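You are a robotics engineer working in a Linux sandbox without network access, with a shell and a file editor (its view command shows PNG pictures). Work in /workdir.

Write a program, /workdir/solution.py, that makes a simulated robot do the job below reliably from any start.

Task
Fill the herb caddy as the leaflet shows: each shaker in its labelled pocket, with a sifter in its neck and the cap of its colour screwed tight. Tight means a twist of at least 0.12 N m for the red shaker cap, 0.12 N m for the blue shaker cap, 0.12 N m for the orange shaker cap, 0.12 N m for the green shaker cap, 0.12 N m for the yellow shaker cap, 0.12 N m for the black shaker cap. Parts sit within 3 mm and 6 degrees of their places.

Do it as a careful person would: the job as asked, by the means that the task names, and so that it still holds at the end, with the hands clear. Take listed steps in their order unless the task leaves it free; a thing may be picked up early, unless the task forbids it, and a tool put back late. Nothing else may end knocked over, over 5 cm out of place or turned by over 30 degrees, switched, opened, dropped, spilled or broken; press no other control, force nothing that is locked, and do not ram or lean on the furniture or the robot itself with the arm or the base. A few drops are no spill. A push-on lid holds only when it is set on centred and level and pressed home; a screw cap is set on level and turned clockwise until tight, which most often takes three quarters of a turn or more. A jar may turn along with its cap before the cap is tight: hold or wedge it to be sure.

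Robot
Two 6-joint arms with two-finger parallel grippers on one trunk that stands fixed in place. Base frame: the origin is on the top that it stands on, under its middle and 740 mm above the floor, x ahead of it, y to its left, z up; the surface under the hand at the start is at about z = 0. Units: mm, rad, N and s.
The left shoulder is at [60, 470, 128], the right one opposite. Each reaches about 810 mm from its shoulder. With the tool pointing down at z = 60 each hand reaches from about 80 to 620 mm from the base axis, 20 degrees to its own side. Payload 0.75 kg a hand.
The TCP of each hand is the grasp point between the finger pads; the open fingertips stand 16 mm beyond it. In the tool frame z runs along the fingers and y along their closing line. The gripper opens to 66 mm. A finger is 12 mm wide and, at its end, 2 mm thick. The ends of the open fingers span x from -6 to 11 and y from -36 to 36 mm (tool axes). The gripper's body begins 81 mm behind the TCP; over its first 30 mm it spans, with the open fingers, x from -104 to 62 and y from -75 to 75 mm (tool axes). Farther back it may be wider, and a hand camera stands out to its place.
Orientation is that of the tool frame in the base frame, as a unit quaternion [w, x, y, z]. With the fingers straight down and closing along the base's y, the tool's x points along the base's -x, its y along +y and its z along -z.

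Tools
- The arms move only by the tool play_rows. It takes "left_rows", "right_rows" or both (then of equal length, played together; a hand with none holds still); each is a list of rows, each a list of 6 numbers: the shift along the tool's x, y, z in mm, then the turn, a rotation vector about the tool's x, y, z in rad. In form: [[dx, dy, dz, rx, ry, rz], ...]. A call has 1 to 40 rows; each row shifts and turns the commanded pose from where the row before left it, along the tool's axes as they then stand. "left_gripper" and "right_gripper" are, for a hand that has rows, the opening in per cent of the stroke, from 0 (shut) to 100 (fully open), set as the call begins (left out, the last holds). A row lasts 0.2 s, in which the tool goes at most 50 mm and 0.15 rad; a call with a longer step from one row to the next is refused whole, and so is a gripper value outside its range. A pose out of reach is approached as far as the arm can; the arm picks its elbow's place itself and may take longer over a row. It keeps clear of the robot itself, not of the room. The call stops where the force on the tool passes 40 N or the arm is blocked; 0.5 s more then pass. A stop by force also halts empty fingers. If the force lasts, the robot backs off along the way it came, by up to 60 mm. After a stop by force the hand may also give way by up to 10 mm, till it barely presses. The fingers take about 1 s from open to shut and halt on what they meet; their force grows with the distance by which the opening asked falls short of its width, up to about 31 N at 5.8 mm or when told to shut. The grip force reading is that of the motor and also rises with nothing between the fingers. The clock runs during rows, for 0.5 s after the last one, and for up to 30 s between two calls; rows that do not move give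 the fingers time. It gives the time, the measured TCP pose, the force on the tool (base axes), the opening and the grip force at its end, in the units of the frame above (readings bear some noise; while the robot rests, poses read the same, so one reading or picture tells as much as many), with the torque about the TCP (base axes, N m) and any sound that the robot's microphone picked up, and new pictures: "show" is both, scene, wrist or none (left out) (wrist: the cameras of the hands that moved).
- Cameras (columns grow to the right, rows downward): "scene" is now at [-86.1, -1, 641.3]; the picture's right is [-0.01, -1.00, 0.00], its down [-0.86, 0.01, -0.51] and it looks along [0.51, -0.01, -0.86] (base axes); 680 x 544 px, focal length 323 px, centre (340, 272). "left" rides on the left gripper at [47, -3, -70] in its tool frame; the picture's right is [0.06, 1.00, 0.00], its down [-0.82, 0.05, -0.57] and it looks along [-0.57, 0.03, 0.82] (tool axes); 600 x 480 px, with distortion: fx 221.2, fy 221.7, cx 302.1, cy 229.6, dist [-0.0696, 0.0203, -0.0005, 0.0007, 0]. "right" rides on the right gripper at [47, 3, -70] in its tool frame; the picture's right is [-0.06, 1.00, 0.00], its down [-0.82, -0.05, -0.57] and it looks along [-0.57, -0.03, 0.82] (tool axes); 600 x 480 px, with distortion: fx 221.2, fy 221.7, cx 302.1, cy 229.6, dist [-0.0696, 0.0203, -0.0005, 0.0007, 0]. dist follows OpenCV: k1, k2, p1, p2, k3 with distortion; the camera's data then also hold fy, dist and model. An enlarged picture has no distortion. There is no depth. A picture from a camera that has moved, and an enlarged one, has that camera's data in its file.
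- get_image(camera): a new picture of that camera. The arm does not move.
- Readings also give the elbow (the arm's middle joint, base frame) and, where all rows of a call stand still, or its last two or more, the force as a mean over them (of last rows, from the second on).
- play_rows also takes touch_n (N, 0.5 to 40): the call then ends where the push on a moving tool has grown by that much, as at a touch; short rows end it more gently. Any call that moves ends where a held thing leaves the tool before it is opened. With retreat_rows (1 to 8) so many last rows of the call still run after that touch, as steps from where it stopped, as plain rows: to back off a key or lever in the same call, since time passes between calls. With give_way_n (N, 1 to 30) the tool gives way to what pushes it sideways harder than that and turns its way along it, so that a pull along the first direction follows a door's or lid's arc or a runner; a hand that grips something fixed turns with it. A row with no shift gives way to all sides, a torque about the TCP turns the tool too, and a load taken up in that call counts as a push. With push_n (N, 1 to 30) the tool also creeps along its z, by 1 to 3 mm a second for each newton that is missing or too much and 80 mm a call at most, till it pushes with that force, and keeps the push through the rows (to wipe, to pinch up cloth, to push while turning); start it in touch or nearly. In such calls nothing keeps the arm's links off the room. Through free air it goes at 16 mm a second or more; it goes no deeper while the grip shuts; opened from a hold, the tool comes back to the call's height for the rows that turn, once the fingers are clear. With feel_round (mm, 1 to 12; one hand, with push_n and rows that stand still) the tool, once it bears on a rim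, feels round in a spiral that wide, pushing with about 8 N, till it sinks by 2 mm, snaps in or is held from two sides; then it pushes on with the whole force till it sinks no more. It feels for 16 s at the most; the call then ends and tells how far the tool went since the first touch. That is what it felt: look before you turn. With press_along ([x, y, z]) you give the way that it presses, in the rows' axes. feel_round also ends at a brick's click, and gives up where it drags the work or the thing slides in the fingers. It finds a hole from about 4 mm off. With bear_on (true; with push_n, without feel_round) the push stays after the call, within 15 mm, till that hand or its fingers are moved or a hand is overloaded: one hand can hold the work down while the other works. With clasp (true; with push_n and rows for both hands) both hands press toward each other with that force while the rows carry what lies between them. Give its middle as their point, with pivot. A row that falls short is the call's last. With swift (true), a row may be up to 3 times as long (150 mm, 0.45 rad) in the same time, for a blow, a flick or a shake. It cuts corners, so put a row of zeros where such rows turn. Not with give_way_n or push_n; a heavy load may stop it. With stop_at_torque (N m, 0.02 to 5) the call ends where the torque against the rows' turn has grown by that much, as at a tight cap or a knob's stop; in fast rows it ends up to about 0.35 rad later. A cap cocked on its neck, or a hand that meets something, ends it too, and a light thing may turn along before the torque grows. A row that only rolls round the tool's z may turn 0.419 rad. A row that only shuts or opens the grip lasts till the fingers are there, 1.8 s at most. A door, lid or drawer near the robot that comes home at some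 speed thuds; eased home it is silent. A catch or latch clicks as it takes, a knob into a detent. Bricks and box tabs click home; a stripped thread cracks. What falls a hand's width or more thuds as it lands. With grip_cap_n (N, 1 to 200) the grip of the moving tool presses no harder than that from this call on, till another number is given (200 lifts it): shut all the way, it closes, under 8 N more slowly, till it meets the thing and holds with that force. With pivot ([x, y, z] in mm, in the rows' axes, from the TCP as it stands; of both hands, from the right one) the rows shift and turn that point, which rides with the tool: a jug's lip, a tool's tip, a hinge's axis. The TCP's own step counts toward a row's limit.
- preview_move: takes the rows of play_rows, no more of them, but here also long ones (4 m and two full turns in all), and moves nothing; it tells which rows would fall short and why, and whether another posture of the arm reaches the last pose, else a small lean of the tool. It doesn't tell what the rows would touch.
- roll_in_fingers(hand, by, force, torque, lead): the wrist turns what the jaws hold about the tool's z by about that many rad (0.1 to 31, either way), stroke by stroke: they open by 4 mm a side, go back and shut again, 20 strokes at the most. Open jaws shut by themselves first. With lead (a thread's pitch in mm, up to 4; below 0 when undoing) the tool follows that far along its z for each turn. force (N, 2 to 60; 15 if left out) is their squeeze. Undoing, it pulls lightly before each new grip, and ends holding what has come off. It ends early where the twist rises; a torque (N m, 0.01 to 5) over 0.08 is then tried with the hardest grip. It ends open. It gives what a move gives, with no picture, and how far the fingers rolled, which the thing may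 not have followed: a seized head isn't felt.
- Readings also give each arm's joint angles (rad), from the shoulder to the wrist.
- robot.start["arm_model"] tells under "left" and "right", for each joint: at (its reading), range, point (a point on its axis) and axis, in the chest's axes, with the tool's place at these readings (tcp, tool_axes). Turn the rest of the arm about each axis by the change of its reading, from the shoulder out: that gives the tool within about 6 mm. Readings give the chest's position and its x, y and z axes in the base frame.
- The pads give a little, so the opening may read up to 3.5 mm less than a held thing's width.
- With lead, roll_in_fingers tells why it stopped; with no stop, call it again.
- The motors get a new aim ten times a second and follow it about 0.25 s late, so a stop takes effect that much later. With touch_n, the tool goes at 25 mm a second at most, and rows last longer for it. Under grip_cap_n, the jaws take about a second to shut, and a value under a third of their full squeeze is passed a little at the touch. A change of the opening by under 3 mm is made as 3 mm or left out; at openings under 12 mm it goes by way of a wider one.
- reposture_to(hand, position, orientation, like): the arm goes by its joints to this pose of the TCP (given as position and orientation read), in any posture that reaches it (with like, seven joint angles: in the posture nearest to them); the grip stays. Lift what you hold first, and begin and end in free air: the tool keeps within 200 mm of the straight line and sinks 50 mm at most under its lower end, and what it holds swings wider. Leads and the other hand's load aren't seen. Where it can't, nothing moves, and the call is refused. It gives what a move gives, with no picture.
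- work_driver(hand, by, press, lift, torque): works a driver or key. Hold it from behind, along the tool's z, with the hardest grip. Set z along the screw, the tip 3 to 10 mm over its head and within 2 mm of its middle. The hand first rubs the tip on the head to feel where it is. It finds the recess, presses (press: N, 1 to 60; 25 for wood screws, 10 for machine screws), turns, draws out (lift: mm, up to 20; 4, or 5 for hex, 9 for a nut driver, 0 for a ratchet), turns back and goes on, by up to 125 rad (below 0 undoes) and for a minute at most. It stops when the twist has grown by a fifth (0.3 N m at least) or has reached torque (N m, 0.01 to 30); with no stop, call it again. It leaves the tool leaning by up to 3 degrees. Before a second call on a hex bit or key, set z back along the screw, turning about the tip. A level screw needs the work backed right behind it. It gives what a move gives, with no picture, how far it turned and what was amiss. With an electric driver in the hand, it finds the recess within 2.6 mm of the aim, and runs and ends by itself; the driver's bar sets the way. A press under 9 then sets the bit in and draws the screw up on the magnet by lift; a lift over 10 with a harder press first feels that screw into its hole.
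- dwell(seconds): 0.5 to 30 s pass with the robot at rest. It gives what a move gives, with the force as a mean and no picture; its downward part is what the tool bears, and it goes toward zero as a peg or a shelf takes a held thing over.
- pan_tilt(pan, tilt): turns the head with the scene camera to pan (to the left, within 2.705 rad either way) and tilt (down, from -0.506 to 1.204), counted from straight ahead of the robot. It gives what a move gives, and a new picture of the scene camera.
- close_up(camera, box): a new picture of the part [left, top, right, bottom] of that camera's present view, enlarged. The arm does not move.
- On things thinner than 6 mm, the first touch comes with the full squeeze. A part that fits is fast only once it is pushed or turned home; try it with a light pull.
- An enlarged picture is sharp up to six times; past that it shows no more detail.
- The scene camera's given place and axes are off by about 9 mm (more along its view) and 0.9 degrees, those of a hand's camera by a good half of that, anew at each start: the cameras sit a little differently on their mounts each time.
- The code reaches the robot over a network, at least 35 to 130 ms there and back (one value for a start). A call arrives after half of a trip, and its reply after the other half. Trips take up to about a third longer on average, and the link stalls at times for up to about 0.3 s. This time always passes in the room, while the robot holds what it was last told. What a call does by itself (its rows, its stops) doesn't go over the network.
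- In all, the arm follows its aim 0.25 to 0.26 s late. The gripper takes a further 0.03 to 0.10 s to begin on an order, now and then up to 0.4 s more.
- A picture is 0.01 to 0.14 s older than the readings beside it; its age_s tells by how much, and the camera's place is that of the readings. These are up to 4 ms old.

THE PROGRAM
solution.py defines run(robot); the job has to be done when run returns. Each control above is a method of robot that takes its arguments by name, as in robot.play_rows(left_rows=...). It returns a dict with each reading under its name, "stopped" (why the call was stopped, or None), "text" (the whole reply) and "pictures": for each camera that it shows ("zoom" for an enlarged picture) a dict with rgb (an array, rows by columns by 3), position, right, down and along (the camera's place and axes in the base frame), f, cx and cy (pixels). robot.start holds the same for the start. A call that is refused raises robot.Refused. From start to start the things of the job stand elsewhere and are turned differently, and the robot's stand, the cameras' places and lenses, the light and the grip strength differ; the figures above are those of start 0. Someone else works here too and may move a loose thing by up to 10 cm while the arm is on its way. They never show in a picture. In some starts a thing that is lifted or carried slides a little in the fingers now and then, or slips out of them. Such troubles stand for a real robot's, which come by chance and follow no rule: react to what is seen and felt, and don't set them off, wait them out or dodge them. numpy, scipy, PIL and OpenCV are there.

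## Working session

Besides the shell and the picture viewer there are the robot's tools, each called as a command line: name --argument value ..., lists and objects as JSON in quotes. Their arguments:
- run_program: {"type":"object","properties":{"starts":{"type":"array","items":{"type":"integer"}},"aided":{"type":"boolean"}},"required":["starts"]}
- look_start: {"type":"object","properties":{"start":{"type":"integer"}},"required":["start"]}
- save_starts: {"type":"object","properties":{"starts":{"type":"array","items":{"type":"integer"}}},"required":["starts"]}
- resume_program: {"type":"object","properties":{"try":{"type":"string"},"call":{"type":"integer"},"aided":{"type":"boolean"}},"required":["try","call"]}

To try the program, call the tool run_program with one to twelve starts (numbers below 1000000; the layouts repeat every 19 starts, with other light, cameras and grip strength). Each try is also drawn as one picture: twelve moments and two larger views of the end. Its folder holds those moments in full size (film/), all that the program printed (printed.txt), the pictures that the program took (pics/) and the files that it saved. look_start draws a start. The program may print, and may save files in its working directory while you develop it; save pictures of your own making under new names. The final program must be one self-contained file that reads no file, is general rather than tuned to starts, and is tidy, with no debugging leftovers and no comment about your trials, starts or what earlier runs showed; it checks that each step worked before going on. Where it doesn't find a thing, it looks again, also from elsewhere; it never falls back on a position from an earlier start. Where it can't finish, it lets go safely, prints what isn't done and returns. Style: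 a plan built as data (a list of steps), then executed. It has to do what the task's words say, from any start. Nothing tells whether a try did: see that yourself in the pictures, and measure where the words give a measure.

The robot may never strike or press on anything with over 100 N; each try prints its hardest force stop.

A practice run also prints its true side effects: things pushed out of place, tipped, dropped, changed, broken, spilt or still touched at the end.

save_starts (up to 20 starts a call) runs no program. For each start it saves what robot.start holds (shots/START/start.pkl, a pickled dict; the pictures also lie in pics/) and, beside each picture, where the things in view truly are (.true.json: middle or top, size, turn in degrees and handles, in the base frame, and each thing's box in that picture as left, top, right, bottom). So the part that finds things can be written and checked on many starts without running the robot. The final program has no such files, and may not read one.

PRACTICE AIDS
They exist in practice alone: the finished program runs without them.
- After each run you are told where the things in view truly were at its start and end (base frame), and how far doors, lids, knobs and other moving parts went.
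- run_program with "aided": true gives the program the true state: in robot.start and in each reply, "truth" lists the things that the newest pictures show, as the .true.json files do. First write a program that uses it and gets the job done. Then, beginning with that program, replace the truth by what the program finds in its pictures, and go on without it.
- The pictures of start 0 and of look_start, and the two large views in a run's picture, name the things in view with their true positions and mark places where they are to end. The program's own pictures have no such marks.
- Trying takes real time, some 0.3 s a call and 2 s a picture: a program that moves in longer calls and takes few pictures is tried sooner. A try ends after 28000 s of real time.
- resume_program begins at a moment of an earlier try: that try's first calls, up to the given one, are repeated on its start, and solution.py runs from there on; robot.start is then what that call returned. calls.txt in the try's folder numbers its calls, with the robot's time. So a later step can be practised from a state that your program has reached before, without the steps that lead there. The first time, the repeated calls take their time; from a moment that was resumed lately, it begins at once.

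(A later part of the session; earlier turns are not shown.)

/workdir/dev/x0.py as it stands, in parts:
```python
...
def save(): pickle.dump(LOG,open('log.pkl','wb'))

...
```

View /workdir/runs/055_start310/film.png

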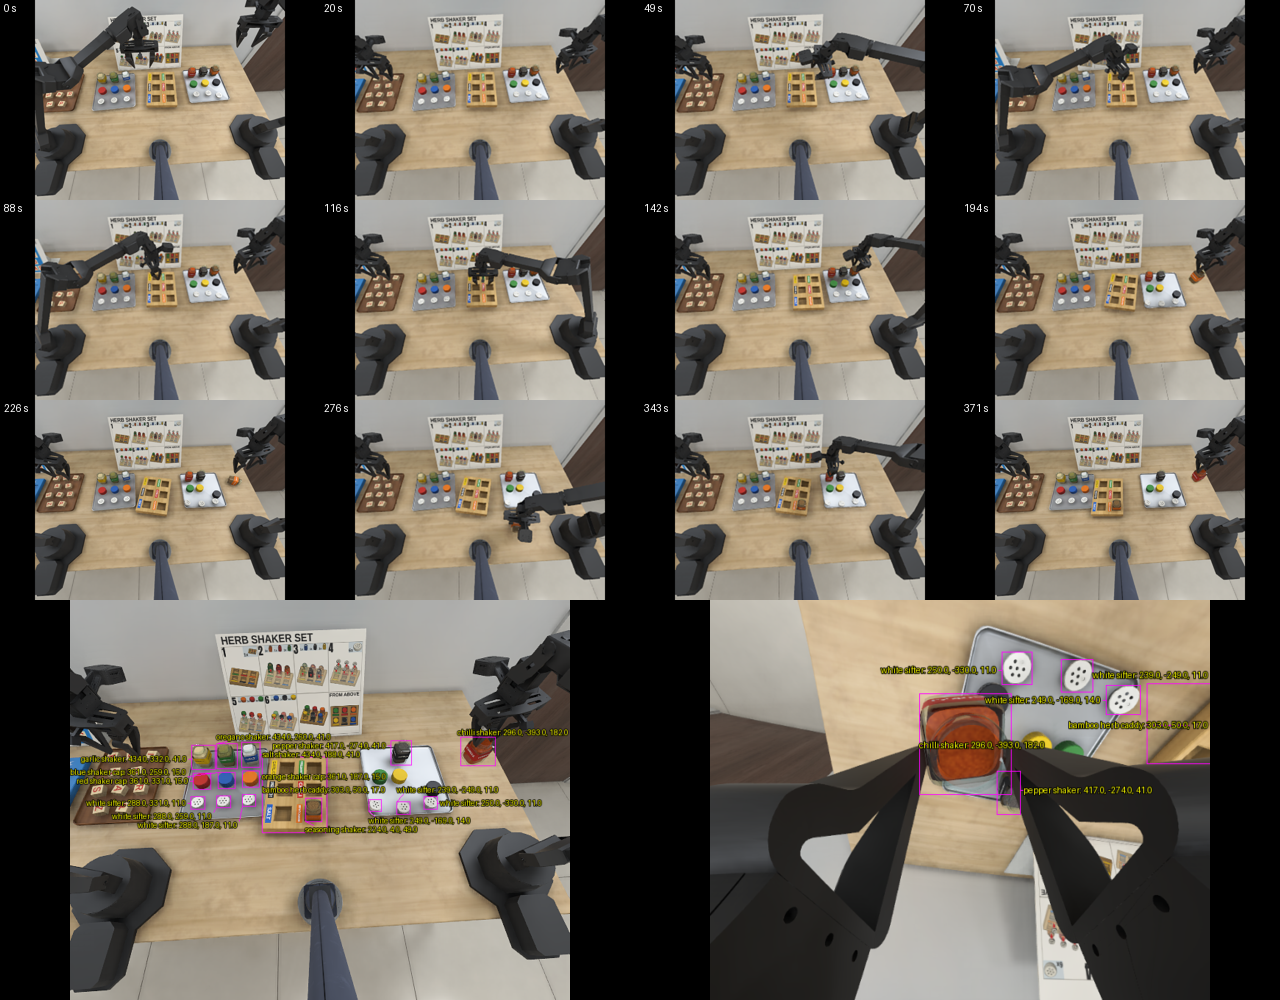

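```bash
cd /workdir && cat src/p6_job.py
```

```text
# ------------------------------------------------------------------ the job

# Each part's way in: how far above its place the last look is taken, the rim is met and nothing can catch
# any more; and how far past its place it is pressed.
Entry = namedtuple("Entry", "view rim inside press")
ENTRIES = {"shaker": Entry(40.0, 20.5, 17.0, 3.0), "sifter": Entry(32.0, 6.0, 3.2, 4.0),
           "cap": Entry(35.0, 14.0, 10.0, 4.0)}
EASY_REACH, WORKING_REACH, LONGEST_SLIDE = 549.0, 557.0, 42.0
# Twists as the wrist reads them, its own friction included; 0.12 N m is asked for.
FIRM, TIGHT = 0.18, 0.35
# How far the wrist rolls, how far it gives for each N m, and how far a shaker turns in its pocket.
WRIST_STOP, WRIST_GIVE, POCKET_PLAY = 2.85, 0.125, 0.12


class Job(Hands):
    """The steps of the plan; each can be called again after a trouble."""

    def __init__(self, robot):
        super().__init__(robot)
        self.slid = np.zeros(3)
        self.doubted = None
        self.tight = set()

    def reach_to(self, places):
        """How far the nearer arm has to reach to each place."""
        return np.min([arm.chain.radius(places) for arm in self.arms], 0)

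    # -- the caddy

    def best_slide(self, pockets):
        """The shift of the caddy over bare table that brings these pockets within easy reach."""
        ring = grid(*[np.linspace(-half - 7, half + 7, 25) for half in CADDY_HALF])
        ring = carried(self.caddy, at_height(np.vstack([ring[0], ring[-1], ring[:, 0], ring[:, -1]]), 0))
        eye = self.overview.camera[:3, 3]

        def cost(shift):
            swept = np.vstack([ring + shift, ring + shift / 2])
            in_front = swept + (eye - swept) * CADDY_TOP / eye[2]
            swept = swept[np.minimum(self.caddy_gap(swept), self.caddy_gap(in_front)) > 4]
            blocked = shift.any() and not self.bare(swept).all()
            strain = max(self.reach_to(pockets + shift).max() - EASY_REACH, 0)
            return 10 * strain + np.linalg.norm(shift) + 1e4 * blocked

        shifts = at_height(grid(np.arange(-42, 1, 3), np.arange(-42, 43, 3)).reshape(-1, 2), 0)
        return min((shift for shift in shifts if np.linalg.norm(self.slid + shift) <= LONGEST_SLIDE), key=cost)

    def draw_caddy_near(self):
        """Slides the caddy a little, if a pocket is beyond both arms' reach, by a wall or a shaker in it."""
        pockets = np.array([self.pocket(colour)[:3, 3] for colour in POCKETS if colour not in self.tight])
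        if self.reach_to(pockets).max() < WORKING_REACH:
            return
        shift = self.best_slide(pockets)
        if np.linalg.norm(shift) < 5:
            return
        if ("shaker", "red") in self.seated:
            handle = standing((*POCKETS["red"], POCKET_FLOOR + GRASPS["shaker"].height))
        else:
            handle = standing((*np.mean([POCKETS["red"], POCKETS["black"]], 0), CADDY_TOP - 13 + TIP))
        arm = self.use(self.nearer_arm(carried(self.caddy, handle[:3, 3])))
        own = min((0, np.pi), key=lambda own: abs(arm.chain.roll_for(self.caddy[:3, 3], yaw_of(self.caddy) + own)))
        handle = handle @ pointing_down(3 * heading(own), own)
        for height in (SAFE_HEIGHT + 20, handle[2, 3] + 30):
            arm.travel(raised(self.caddy @ handle, height), SAFE_HEIGHT, 56)
            self.check_caddy(arm)
        arm.move(self.caddy @ handle, speed=12)
        arm.grip(0)
        if not 33 < arm.opening < 46:
            raise Trouble("the fingers did not close on the caddy")
        before, tool = self.caddy, arm.tool
        lead = shift
        for _ in range(5):
            arm.move(shifted(tool, lead), speed=5, free=False)
            left = shift - at_height(arm.tool[:3, 3] - tool[:3, 3], 0)
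            if left @ shift < 2.5 * np.linalg.norm(shift):
                break
            lead = lead + 0.7 * left
        self.caddy = shifted(before, at_height(arm.tool[:3, 3] - tool[:3, 3], 0))
        self.slid += at_height(self.caddy[:3, 3] - before[:3, 3], 0)
        self.let_go(arm)
        self.check_caddy(arm)

    # -- bringing a part

    def fetch(self, kind, colour):
        """Takes a part into a hand that reaches its pocket, by way of the table if it lies too far off."""
        self.draw_caddy_near()
        pocket = self.pocket(colour)[:3, 3]
        able = [arm for arm in self.arms if arm.chain.radius(pocket) < WORKING_REACH] or [self.nearer_arm(pocket)]

        def taker(thing):
            arms = [arm for arm in able if arm.chain.radius(place_of(thing)) < PICKING_REACH]
            return min(arms or self.arms, key=lambda arm: arm.chain.radius(place_of(thing)))

        holder = next((arm for arm in self.arms if arm.held), None)
        if holder is None:
            things = [thing for thing in self.loose if thing.kind == kind and thing.colour in (colour, None)]
            if not things:
                raise Trouble(f"no {kind} is to be found")
            takers = [taker(thing) for thing in things]
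            thing = min(things, key=lambda thing: (slant_of(thing.pose) > 0.1, taker(thing) not in able,
                                                   -takers.count(taker(thing)), apart(place_of(thing), pocket)))
            holder = taker(thing)
            self.pick(holder, thing)
        for _ in range(3):
            if holder in able and not askew(holder.held):
                return self.use(holder)
            thing = self.set_down(holder, self.arms)
            holder = taker(thing)
            self.pick(holder, thing)
        raise Trouble(f"the {kind} cannot be brought to its place")

    # -- putting it in

    def note_shaker(self, colour, seen):
        """Keeps where a shaker stands, as far as its pocket's play allows."""
        seat = inverse(self.caddy) @ seen
        place = POCKETS[colour] + np.clip(seat[:2, 3] - POCKETS[colour], -2.5, 2.5)
        self.seated["shaker", colour] = standing(at_height(place, POCKET_FLOOR), yaw_of(seat))

    def check_shaker(self, arm, colour):
        """Measures where a shaker stands in its pocket, if enough of it shows."""
        shaker = self.caddy @ self.seated["shaker", colour]
        view = self.towards(arm, arm.look(carried(shaker, 1.2 * body_of("shaker"))), shaker[:3, 3])
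        fit = find_near(view, "shaker", colour, shaker, 2, IN_POCKET)
        if fit is not None:
            self.note_shaker(colour, fit.pose)

    def insert(self, arm, colour):
        """Lowers the held part into its place, and keeps hold of it."""
        kind = arm.held.kind
        place = self.seat_for(kind, colour)
        yaw = self.carry(arm, place, ENTRIES[kind].view, place[:3, 3] - self.caddy[:3, 3])
        for attempt in range(5):
            self.check_caddy(arm)
            if kind != "shaker":
                self.check_shaker(arm, colour)
            if not self.check_held(arm, doubted=attempt > 0) or askew(arm.held):
                raise Trouble(f"the {kind} does not sit well in the fingers")
            place = self.seat_for(kind, colour)
            if self.lower(arm, place, self.wind_up(arm) if kind == "cap" else yaw, feel=attempt > 1):
                self.seat(kind, colour, yaw_of(arm.tool @ arm.held.pose))
                return
            arm.relax()
            arm.move(raised(arm.tool, self.holding(arm, place, yaw, ENTRIES[kind].view)[2, 3]), speed=10, free=False)
            arm.move(self.holding(arm, place, yaw, ENTRIES[kind].view))
        raise Trouble(f"the {kind} does not go in")

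    def lower(self, arm, place, yaw, feel):
        """Centres the held part over the rim and lets it in, if need be by feeling round; True if it is home."""
        entry = ENTRIES[arm.held.kind]

        def height():
            return (arm.tool @ arm.held.pose)[2, 3] - place[2, 3]

        def below(level):
            return height() < level and apart((arm.tool @ arm.held.pose)[:3, 3], place[:3, 3]) < 6

        hover = arm.over(self.holding(arm, place, yaw, entry.rim), 5)
        arm.move(hover, speed=10)
        arm.settle(hover, arm.held.pose[:3, 3], level=0.6)
        for depth in (1, 3, 5.5):
            if not below(entry.inside):
                arm.dip(height() - entry.inside + depth)
        if feel and not below(entry.inside):
            arm.let_feel(arm.rows([STILL] * 3, push_n=10, feel_round=3))
            arm.relax()
        if not below(entry.inside):
            return False
        if height() > 7:
            arm.move(arm.over(self.holding(arm, place, yaw), 3), speed=6, free=False)
        for _ in range(4):
            before = height()
            arm.dip(min(before, 6) + entry.press)
            if not 2.5 < height() < before - 2:
                break
        if arm.held.kind != "shaker":
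            self.check_held(arm)
        return below(3.5) and slant_of(arm.tool @ arm.held.pose) < 0.12

    def confirm(self, arm, kind, colour):
        """Looks whether a part that has been let go sits in its place, and gives its pose.

        After a second look in vain the part is taken out again or, if it is not seen, counts as loose;
        only a cap that was felt to be tight is left as it is.
        """
        caddy = self.fit_caddy(arm, arm.look(), on_table(self.caddy), NEAR_BY)
        self.caddy = self.caddy if caddy is None else caddy
        place = self.caddy @ self.seated[kind, colour]
        seen = self.sight(arm, Thing(kind, colour, place), 10, STANDING)
        again, self.doubted = self.doubted == (kind, colour), None
        if seen and sits(seen, place):
            if kind == "shaker":
                self.note_shaker(colour, seen.pose)
            return seen.pose
        if not again:
            self.doubted = kind, colour
            self.seek_caddy(arm)
        elif colour in self.tight:
            return place
        else:
            del self.seated[kind, colour]
            if seen:
                self.pick(arm, seen._replace(colour=None if kind == "sifter" else colour))
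        raise Trouble(f"the {kind} does not sit in its place")

    def is_seated(self, kind, colour):
        """Whether a part is in its place; first, with empty hands, all that is missing is sought."""
        if not any(arm.held for arm in self.arms):
            self.search()
        return (kind, colour) in self.seated

    def put_in(self, kind, colour):
        if not self.is_seated(kind, colour):
            arm = self.fetch(kind, colour)
            self.insert(arm, colour)
            self.let_go(arm)
        else:
            arm = self.hover_over(colour)
        self.confirm(arm, kind, colour)

    def hover_over(self, colour):
        pocket = self.pocket(colour)[:3, 3]
        arm = self.use(self.nearer_arm(pocket))
        roll = np.clip(arm.chain.roll_for(pocket, bearing(pocket - self.caddy[:3, 3])), -FULL_ROLL, FULL_ROLL)
        yaw = bearing(pocket - arm.chain.shoulder) + roll
        arm.travel(pointing_down(at_height(pocket, SAFE_HEIGHT), yaw), SAFE_HEIGHT, STROKE)
        return arm

    # -- screwing a cap

    def wind_up(self, arm):
        """Rolls the free hand back as far as it goes; gives its heading."""
        arm.roll(-FULL_ROLL - arm.wrist, 0.35)
        return yaw_of(arm.tool)

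    def nip_up(self, arm):
        """Turns on in small steps, reading the twist at rest; True once it is high, or has long been firm."""
        firm = 0
        for step in range(30):
            if arm.wrist > WRIST_STOP + 0.06 or step > 5 and not firm:
                break
            arm.roll(0.025, 0.025)
            firm += arm.twist > FIRM
            if firm >= (2 if arm.twist > TIGHT else 20):
                return True
        return False

    def twist(self, arm, colour):
        """Turns a gripped cap until it is tight or the wrist can go no farther, and lets go of it.

        The square pocket holds the shaker, which is turned back to the middle of its play at the end.
        """
        start, seat = arm.wrist, self.seated["cap", colour]
        for _ in range(5):
            if arm.wrist > WRIST_STOP - 0.05 or not fingers_on(arm, "cap"):
                break
            arm.roll(min(3.8, WRIST_STOP - arm.wrist), 0.1, THREAD_PITCH, stop_at_torque=0.1)
            if (arm.reply["stopped"] or arm.twist > FIRM) and self.nip_up(arm):
                self.tight.add(colour)
                arm.roll(-POCKET_PLAY - WRIST_GIVE * arm.twist, 0.05)
                break
        sunk = np.inf if colour in self.tight else THREAD_PITCH * (arm.wrist - start) / (2 * np.pi)
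        self.seated["cap", colour] = shifted(seat, -min(sunk, seat[2, 3] - POCKET_FLOOR - SCREWED_DOWN) * UP)
        self.let_go(arm, STROKE)

    def screw_on(self, colour):
        if not self.is_seated("cap", colour):
            arm = self.fetch("cap", colour)
            self.insert(arm, colour)
            arm.held = None
            self.twist(arm, colour)
        else:
            arm = self.hover_over(colour)
        for _ in range(4):
            seen = self.confirm(arm, "cap", colour)
            if colour in self.tight:
                return
            self.close_on(arm, Thing("cap", colour, standing(seen[:3, 3])), self.wind_up(arm))
            if self.seated["cap", colour][2, 3] > POCKET_FLOOR + NECK - 1:
                arm.dip(ENTRIES["cap"].press)
            self.twist(arm, colour)
        raise Trouble("the cap does not get tight")

    # -- troubles and the end

    def recover(self, afresh):
        """Frees the hands and looks at everything anew; a thing still held is set down only to start afresh."""
        for arm in self.arms:
            if arm.held:
                arm.move(raised(arm.tool, SAFE_HEIGHT - TIP + arm.load[:, 2].max()), speed=20, free=False)
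            else:
                self.let_go(arm)
        self.survey()
        if afresh:
            self.clear_hands()

    def clear_hands(self):
        """Leaves both hands empty and clear of the work."""
        for arm in self.arms:
            if arm.held:
                self.set_down(arm, [arm])
            self.park(arm)


ORDER = ("orange", "red", "green", "blue", "black", "yellow")
Step = namedtuple("Step", "words action arguments")
PLAN = ([Step("find the caddy and its parts", Job.survey, ())]
        + [Step(f"calibrate the {side} arm", Job.calibrate, (side,)) for side in ("right", "left")]
        + [Step("look for any part that the head did not find", Job.search, ())]
        + [Step(f"stand the {colour} shaker in its pocket", Job.put_in, ("shaker", colour)) for colour in ORDER]
        + [Step(f"put a sifter in the {colour} shaker", Job.put_in, ("sifter", colour)) for colour in ORDER]
        + [Step(f"screw the {colour} cap tight", Job.screw_on, (colour,)) for colour in ORDER]
        + [Step("clear the hands", Job.clear_hands, ())])
ATTEMPTS = 7


def carry_out(job, step):
    """Tries a step, again after each trouble; True once it has worked."""
    for attempt in range(ATTEMPTS):
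        try:
            if attempt:
                job.recover(afresh=attempt > 1)
            step.action(job, *step.arguments)
            return True
        except (Trouble, job.robot.Refused, np.linalg.LinAlgError) as trouble:
            print(f"{step.words}: {trouble}")
    return False


def run(robot):
    job = Job(robot)
    for number, step in enumerate(PLAN):
        if not carry_out(job, step):
            carry_out(job, PLAN[-1])
            print("Not done: " + "; ".join(step.words for step in PLAN[number:-1]))
            return
    print("The caddy is filled.")
```

```bash
cd /workdir && python3 -c "
from PIL import Image
fs=['04_88s','05_116s','06_142s','07_194s','08_226s','09_276s','10_343s','11_371s']
ims=[Image.open(f'runs/055_start310/film/{f}.png') for f in fs]
print(ims[0].size)
w,h=ims[0].size
box=(int(w*0.15),int(h*0.2),int(w*0.95),int(h*0.7))
ims=[i.crop(box) for i in ims]
w,h=ims[0].size
s=1.4
ims=[i.resize((int(w*s),int(h*s))) for i in ims]
w,h=ims[0].size
M=Image.new('RGB',(2*w,4*h))
for k,i in enumerate(ims): M.paste(i,((k%2)*w,(k//2)*h))
M.save('/tmp/m310.png'); print(M.size)
"; ls runs/055_start310/pics | grep png | tr '\n' ' '
```

```text
(640, 400)
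(1432, 1120)
000_left.png 000_right.png 000_scene.png 006_scene.png 007_zoom.png 008_zoom.png 009_zoom.png 013_right.png 017_right.png 020_right.png 024_right.png 028_right.png 031_right.png 035_right.png 039_right.png 045_left.png 049_left.png 053_left.png 056_left.png 061_left.png 064_left.png 068_left.png 072_left.png 078_right.png 081_right.png 089_right.png 093_zoom.png 095_zoom.png 105_right.png 108_right.png 116_scene.png 117_zoom.png 118_zoom.png 119_zoom.png 123_right.png 125_right.png 134_right.png 144_scene.png 145_zoom.png 146_zoom.png 147_zoom.png 151_zoom.png 153_zoom.png 156_zoom.png 163_zoom.png 175_zoom.png 185_zoom.png 187_zoom.png 193_right.png 194_zoom.png 203_right.png 204_zoom.png 207_zoom.png 209_zoom.png 216_right.png 219_right.png 222_right.png 230_scene.png 231_zoom.png 232_zoom.png 233_zoom.png 
```

View /tmp/m310.png

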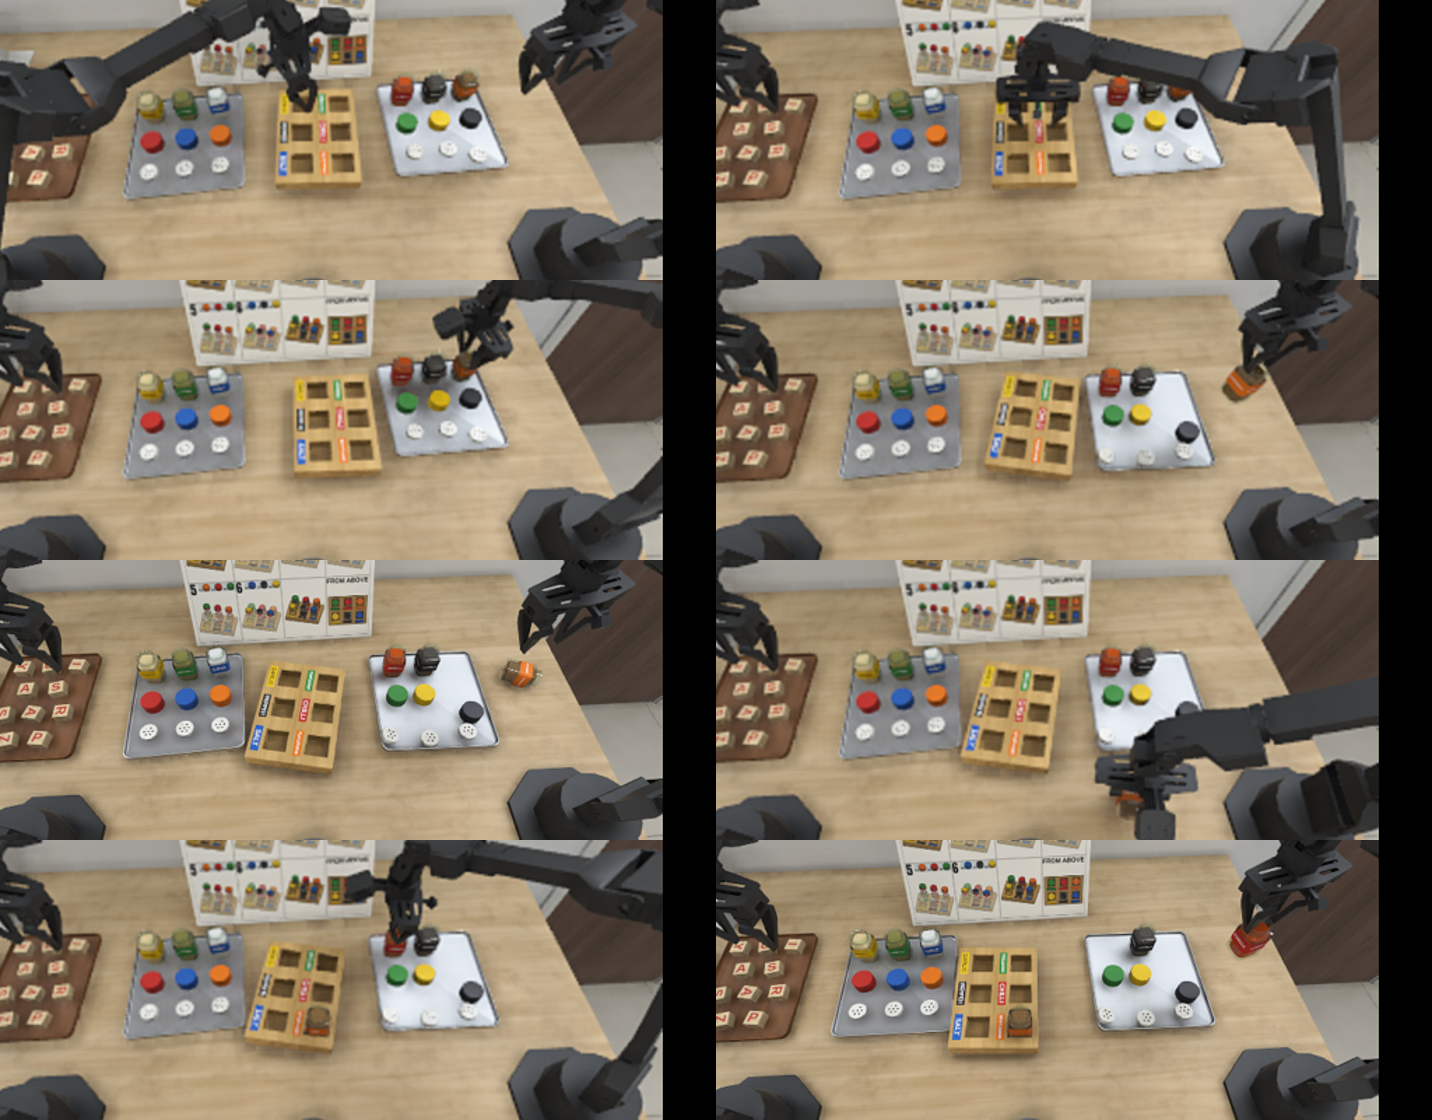

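```bash
cd /workdir && cat src/p4_bench.py
```

```text
# ------------------------------------------------------------------ what stands where

Thing = namedtuple("Thing", "kind colour pose")
Post = namedtuple("Post", "place radius top")

ZONES = [((60, -250), (560, 250)), ((60, 90), (560, 530)), ((60, -530), (560, -90))]
PARKING, SAFE_HEIGHT, MARGIN, TRAY_RIM = np.array([300.0, 400.0, 220.0]), 132.0, 12.0, 16.0
MAST, MAST_RADIUS = (0, 0), 35.0
# The views that calibrate an arm: distance, roll, lean outward and sideways.
CALIBRATION_VIEWS = [(190, 0, (0, 0)), (230, -0.9, (0, 0.25)), (200, -1.8, (0, 0)), (240, -2.6, (0.2, -0.2)),
                     (180, -0.3, (-0.2, -0.25)), (240, 0.8, (0.35, 0)), (190, 1.6, (0, 0.15)), (230, 2.6, (0, 0))]
# Where the left hand looks for what the head does not find; the right one does so on its own side.
LOOKOUTS = [(200, 90), (400, 90), (450, 280), (250, 280), (400, 460)]
SEARCH_ROLLS = (0.0, 2.0, -2.0)
# How far a pose may be from what is expected: a shift and a turn.
UNCALIBRATED = (30, 30, 15, 0.1, 0.1, 0.2)
FROM_AFAR = (8, 8, 2.5, 0.006, 0.006, 0.2)
STANDING = (8, 8, 2.5, 0.004, 0.004, 0.2)
LYING = (8, 8, 3.0, 0.05, 0.05, 0.2)
NEAR_BY = (3, 3, 0.7, 0.002, 0.002, 0.02)
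IN_POCKET = (0.8, 0.8, 0.4, 0.004, 0.004, 0.04)
FALLEN = (8, 8, 8, 0.25, 0.25, 0.25)
FALLEN_AFAR = (4, 4, 4, 0.1, 0.1, 0.1)


def bodies_of(things):
    return [carried(thing.pose, body_of(thing.kind)) for thing in things]


def place_of(thing):
    return middle_of(thing.kind, thing.pose)


def doubt_of(thing):
    """How far a loose thing may be from where it was last seen."""
    if slant_of(thing.pose) > LEANING:
        return FALLEN
    return STANDING if slant_of(thing.pose) < 0.04 else LYING


def pitch_of(seat):
    """How far a held thing's top is turned from the wrist towards the hand's camera."""
    return float(np.arctan2(seat[0, 2], -seat[2, 2]))


def askew(held):
    return abs(pitch_of(held.pose)) > 0.15


def fingers_on(arm, kind):
    """Whether the shut fingers stand as far apart as such a thing is wide."""
    return abs(arm.opening + 1.5 - KINDS[kind].width) < 4


def on_table(T):
    return standing(at_height(T[:3, 3], 0), yaw_of(T))


def sits(thing, place):
    """Whether a thing, as it is seen, stands level at this place and not above it."""
    return (apart(thing.pose[:3, 3], place[:3, 3]) < (6 if thing.kind == "cap" else 4.5)
            and thing.pose[2, 3] < place[2, 3] + 3.5 and slant_of(thing.pose) < 0.14)


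class Bench:
    """The arms, and what is known of the things on the table."""

    def __init__(self, robot):
        self.robot = robot
        self.arms = [Arm(robot, side) for side in ("right", "left")]
        self.levelling = None
        self.overview = None
        self.caddy = None
        self.loose = []
        self.seated = {}
        self.hints = []
        self.mistaken = []
        self.bumps = []
        self.balked = []
        self.calibration_views = deque(CALIBRATION_VIEWS)
        self.search_rolls = deque(SEARCH_ROLLS)

    def nearer_arm(self, place):
        return min(self.arms, key=lambda arm: arm.chain.radius(place))

    # -- looking from the head

    def park(self, arm):
        place = PARKING * arm.mirror
        if np.linalg.norm(arm.tool[:3, 3] - place) > 25:
            arm.travel(pointing_down(place, bearing(place - arm.chain.shoulder)), 180)

    def use(self, arm):
        """Gets the other arm out of this one's way."""
        for other in self.arms:
            if other is not arm:
                self.park(other)
        return arm

    def scene(self, zone=None):
        """A picture of the scene camera, or a close-up of a zone of the table."""
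        if zone is None:
            picture = self.robot.get_image(camera="scene")["pictures"]["scene"]
        else:
            box = self.overview.box_round(at_height(grid(*zip(*zone)), 20))
            picture = self.robot.close_up(camera="scene", box=box)["pictures"]["zoom"]
        gains = balance_of(picture["rgb"])
        levelling = np.eye(4) if self.levelling is None else self.levelling
        return View(picture, levelling @ camera_pose(picture), np.ones(3) if gains is None else gains)

    def survey(self):
        """Finds the caddy and all loose things anew, with both arms out of the way."""
        for arm in sorted(self.arms, key=lambda arm: abs(arm.tool[1, 3])):
            self.park(arm)
        self.overview = self.scene()
        views = [self.scene(ZONES[0])]
        if not self.seated:
            self.sight_caddy(views[0])
        views += [self.scene(zone) for zone in ZONES[1:]]
        self.loose, self.hints = [], self.loose
        self.gather([(view, *zone, 2.0) for view, zone in zip(views, ZONES)], FROM_AFAR, FALLEN_AFAR)

    def missing(self):
        """The parts that are neither known on the table, nor in a hand, nor in their places."""
        held = [arm.held for arm in self.arms if arm.held]
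        known = [thing[:2] for thing in self.loose + self.things_in_caddy() + held]
        parts = [(kind, colour) for kind in ("shaker", "cap") for colour in POCKETS if (kind, colour) not in known]
        return parts + [("sifter", None)] * (sum(kind == "sifter" for kind, _ in known) < len(POCKETS))

    def gather(self, sights, upright, fallen):
        """Notes the missing parts that plainly stand in some views, each given with two corners and a floor.

        What else is like a missing part, in the rest of the views, is kept as a hint.
        """
        def fits(finder, part, doubt, known):
            found = []
            for view, low, high, floor in sights:
                hidden = [body for body in bodies_of(known) if floor < 50 or body[:, 2].max() > floor + 15]
                found += finder(view.without(hidden), *part, low, high, doubt, floor)
            return sorted(found, key=backing, reverse=True)

        standing_fits = {part: fits(find, part, upright, self.things_in_caddy()) for part in self.missing()}
        for part, found in standing_fits.items():
            for fit in found:
                if fit.seen > 0.7 and self.is_new(Thing(*part, fit.pose)):
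                    self.note(Thing(*part, fit.pose))
        for part in self.missing():
            found = standing_fits[part] + fits(find_fallen, part, fallen, self.things_in_caddy() + self.loose)
            hints = []
            for fit in sorted(found, key=likelihood, reverse=True):
                if len(hints) < 3 and self.is_new(Thing(*part, fit.pose), self.mistaken + hints):
                    hints.append(Thing(*part, fit.pose))
            self.hints += hints

    def is_new(self, thing, tried=()):
        """Whether a thing is a missing part, at a place where one can lie and none is known or has been tried."""
        taken = self.loose + [other for other in self.things_in_caddy() if other.kind == thing.kind]
        taken += [other for other in tried if other[:2] == thing[:2]]
        return (thing[:2] in self.missing() and self.can_lie(thing)
                and all(np.linalg.norm(place_of(thing) - place_of(other)) > 22 for other in taken))

    def can_lie(self, thing):
        """Whether a thing at this pose would rest on the table or the caddy, clear of the robot."""
        place, bottom = place_of(thing), bottom_of(thing.kind, thing.pose)
        lowest = POCKET_FLOOR if self.caddy_gap(place) < 0 else 0
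        highest = POCKET_FLOOR + SCREWED_DOWN + CAP_TOP if self.caddy_gap(place) < 10 else TRAY_RIM
        return (lowest - 6 < bottom < highest + 6
                and all(apart(place, post.place) > post.radius for post in self.own_posts()))

    def note(self, thing):
        """Keeps a found part: as seated if it has fallen into its place, or else as loose."""
        kind = thing.kind
        below = {"sifter": "shaker", "cap": "sifter"}.get(kind)
        for colour in POCKETS if kind == "sifter" else [thing.colour]:
            if (below is None or (below, colour) in self.seated) and sits(thing, self.seat_for(kind, colour)):
                self.seat(kind, colour, yaw_of(thing.pose))
                return
        self.loose.append(thing)

    def seat(self, kind, colour, yaw):
        self.seated[kind, colour] = inverse(self.caddy) @ standing(self.seat_for(kind, colour)[:3, 3], yaw)

    def forget(self, thing):
        self.loose = [other for other in self.loose if other is not thing]

    def sight_caddy(self, view):
        """Finds the empty caddy; the first time, its level top sets the scene camera straight."""
        first = self.levelling is None
        fits = find(view, "caddy", None, *ZONES[0], (30, 30, 12, 0.02, 0.02, 0.2) if first else STANDING, 0.0)
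        if not fits:
            raise Trouble("the caddy is not to be seen")
        seen = fits[0].pose
        if first:
            eye = view.camera[:3, 3]
            rotation = turn(yaw_of(seen) * UP) @ seen[:3, :3].T
            levelling = pose(rotation, eye - rotation @ eye)
            self.levelling = shifted(levelling, -(levelling @ seen)[2, 3] * UP)
            seen = self.levelling @ seen
            for each in (view, self.overview):
                each.camera = self.levelling @ each.camera
        self.caddy = on_table(seen)

    # -- looking from the hand

    def calibrate(self, side):
        """Learns the errors of an arm's readings from the caddy's labels, seen from several sides."""
        arm = self.use(next(arm for arm in self.arms if arm.side == side))
        chain, sightings, missed = arm.chain, [], 0
        for view in list(self.calibration_views):
            arm.travel(chain.looking_at(self.caddy[:3, 3] + CADDY_TOP * UP, *view), SAFE_HEIGHT)
            view, errors = arm.look(), chain.errors
            fit = find_near(view, "caddy", None, self.caddy, 50, UNCALIBRATED)
            sighting = fit and (arm.joints, inverse(view.camera) @ fit.pose, fit.firmness)
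            if fit and chain.fit_errors([*sightings, sighting], self.caddy) < 6:
                sightings.append(sighting)
            else:
                chain.errors, missed = errors, missed + 1
            if missed > 2:
                chain.errors = np.zeros_like(errors)
                self.calibration_views.rotate(-2)
                raise Trouble(f"the {arm.side} hand does not see the caddy where it was")

    def towards(self, arm, view, place, things=None):
        """The view, masked where a held thing, or a thing nearer than this place, is in the way."""
        eye = view.camera[:3, 3]
        if things is None:
            things = [thing for thing in self.loose + self.things_in_caddy()
                      if 25 < apart(place_of(thing), place) and apart(place_of(thing), eye) < apart(place, eye)]
        held = [arm.held._replace(pose=arm.tool @ arm.held.pose)] if arm.held else []
        return view.without(bodies_of(things + held))

    def examine(self, arm, thing):
        """A thing as the hand's camera finds it near its known place, however it lies, or None; and the view."""
        kind, colour, T = thing
        place = place_of(thing)
        view = self.towards(arm, arm.look(place + 55 * heading(np.arange(8) * np.pi / 4)), place)
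        stood, floor = slant_of(T) < 0.04, bottom_of(kind, T) if self.caddy_gap(place) < 0 else 2.0
        fit = find_tipped(view, kind, colour, T if stood else standing(at_height(place, floor)), 20, STANDING)
        stands = fit and slant_of(fit.pose) < 0.04 and fit.seen >= CLEARLY_SEEN[kind]
        if kind == "cap" or not (stood and stands):
            guess = None if stood else T
            others = find_fallen(view, kind, colour, place[:2] - 30, place[:2] + 30, FALLEN, floor, guess)
            others = [other for other in others if self.can_lie(thing._replace(pose=other.pose))
                      and (kind != "sifter" or other.seen >= 0.8) and (not stands or slant_of(other.pose) > 1)]
            if others and (fit is None or backing(others[0]) > 1.1 * backing(fit)):
                fit = others[0]
        if fit and kind == "cap" and tilt_of(fit.pose) < LEANING:
            fit = fit._replace(pose=right_way_up(view, fit.pose))
        return fit and thing._replace(pose=fit.pose), view

    def sight(self, arm, thing, within, doubt):
        """A thing as a close-up of the hand's camera shows it within some mm of its known pose, or None."""
        view = arm.look(carried(thing.pose, (1 + within / 20) * body_of(thing.kind) * [1, 1, 0.8]))
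        fit = find_tipped(self.towards(arm, view, place_of(thing)), *thing, within, doubt)
        return fit and thing._replace(pose=fit.pose)

    def fit_caddy(self, arm, view, guess, doubt):
        """The caddy's pose as the hand sees it between the things in it, or None."""
        view = self.towards(arm, view, guess[:3, 3], self.loose + self.things_in_caddy(guess))
        fit = fit_outline(view, "caddy", None, guess, doubt, (6, 4, 3, 2, 1.2, 0.8))
        return fit.pose if fit.seen >= LEAST_SEEN["caddy"] and fit.count >= 30 else None

    def check_caddy(self, arm):
        """Corrects the caddy's pose to what this hand sees; if it has gone, seeks it from higher up."""
        seen = self.fit_caddy(arm, arm.look(), on_table(self.caddy), NEAR_BY)
        if seen is None:
            self.seek_caddy(arm)
            raise Trouble("the caddy was not where it had been")
        self.caddy = seen

    def seek_caddy(self, arm):
        place = self.caddy[:3, 3]
        for roll in (0, 1.5, -1.5):
            arm.travel(arm.chain.looking_at(place, 310, roll), 180)
            view = arm.look()
            for rough in spot_caddy(view, None, place[:2] - 120, place[:2] + 120, 0.0):
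                seen = self.fit_caddy(arm, view, rough, STANDING)
                if seen is not None:
                    self.caddy = seen
                    return

    def check_held(self, arm, doubted=False):
        """Measures how the held thing sits in the fingers; False if it is felt there but not made out."""
        kind, colour, seat = arm.held
        view = arm.look(carried(arm.tool @ seat, 1.25 * body_of(kind)))
        fit = find_held(view, kind, colour, arm.tool @ seat, arm.tool, 1.1 if doubted or askew(arm.held) else 1.4)
        if fit is not None:
            arm.held = Thing(kind, colour, inverse(arm.tool) @ fit.pose)
        return fit is not None

    # -- room

    def things_in_caddy(self, caddy=None):
        caddy = self.caddy if caddy is None else caddy
        return [Thing(kind, colour, caddy @ seat) for (kind, colour), seat in self.seated.items()]

    def pocket(self, colour):
        return self.caddy @ standing((*POCKETS[colour], POCKET_FLOOR))

    def seat_for(self, kind, colour):
        if kind == "shaker":
            return self.pocket(colour)
        return standing(carried(self.caddy @ self.seated["shaker", colour], NECK * UP))

    def caddy_gap(self, points):
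        """How far points are from the caddy, seen from above; below zero within it."""
        beyond = np.abs(carried(inverse(self.caddy), points)[..., :2]) - CADDY_HALF
        return np.linalg.norm(np.maximum(beyond, 0), axis=-1) + np.minimum(beyond.max(-1), 0)

    def own_posts(self):
        """Upright cylinders round the robot's mast and the feet of its arms."""
        feet = [Post(arm.chain.shoulder, *size) for arm in self.arms for size in ((80, 180), (112, 22))]
        return [Post(MAST, MAST_RADIUS, 700), Post(MAST, 50, 20), *feet]

    def posts(self):
        """Upright cylinders round all that stands on the table."""
        posts = self.own_posts() + self.bumps
        things = self.loose + self.things_in_caddy()
        for thing, body in zip(things, bodies_of(things)):
            posts.append(Post(place_of(thing), apart(body, place_of(thing)).max(), body[:, 2].max()))
        return posts

    def clearance(self, points, but):
        """The least gap between these points and all things except the ones at one place."""
        gaps = [np.maximum(self.caddy_gap(points), points[:, 2] - CADDY_TOP)]
        gaps += [np.maximum(apart(points, post.place) - post.radius, points[:, 2] - post.top)
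                 for post in self.posts() if but is None or apart(post.place, but) > 15]
        return float(np.min(gaps))

    def headroom(self, arm, places):
        """How high the TCP has to be at each place for the hand and its load to pass over all there."""
        rings = [(np.hypot(*arm.load[:, :2].T).max(), arm.load[:, 2].max())]
        rings += [(np.hypot(x, y), z) for x, y, z in hand(arm.opening) if y >= 0]
        anywhere = max([TRAY_RIM] + [KINDS[kind].top + 4 for kind, _ in self.missing()])
        tops = [(self.caddy_gap(places), CADDY_TOP), (np.zeros(len(places)), anywhere)]
        tops += [(apart(places, post.place) - post.radius, post.top) for post in self.posts()]
        return MARGIN + np.max([np.where(gap < radius + MARGIN, top + depth, 0)
                                for gap, top in tops for radius, depth in rings], 0)

    def bare(self, points):
        """Whether the last survey showed bare table at each of these points."""
        return self.overview.share("table", points) > 0.4

    def open_table(self, points):
        """How far each point is from the nearest spot that is not bare table, such as a tray's rim."""
        corner, cell = np.array([-120, -600]), 4
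        spots = at_height(grid(np.arange(corner[0], 600, cell), np.arange(corner[1], 600, cell)), 0)
        bare = cv2.medianBlur((self.bare(spots) & self.bare(spots + TRAY_RIM * UP)).astype(np.uint8), 3)
        gaps = cell * cv2.distanceTransform(np.pad(bare, 1), cv2.DIST_L2, 5)[1:-1, 1:-1]
        i, j = np.moveaxis(np.clip(np.round((points[..., :2] - corner) / cell), 0, np.array(bare.shape) - 1), -1, 0)
        return gaps[i.astype(int), j.astype(int)]
```

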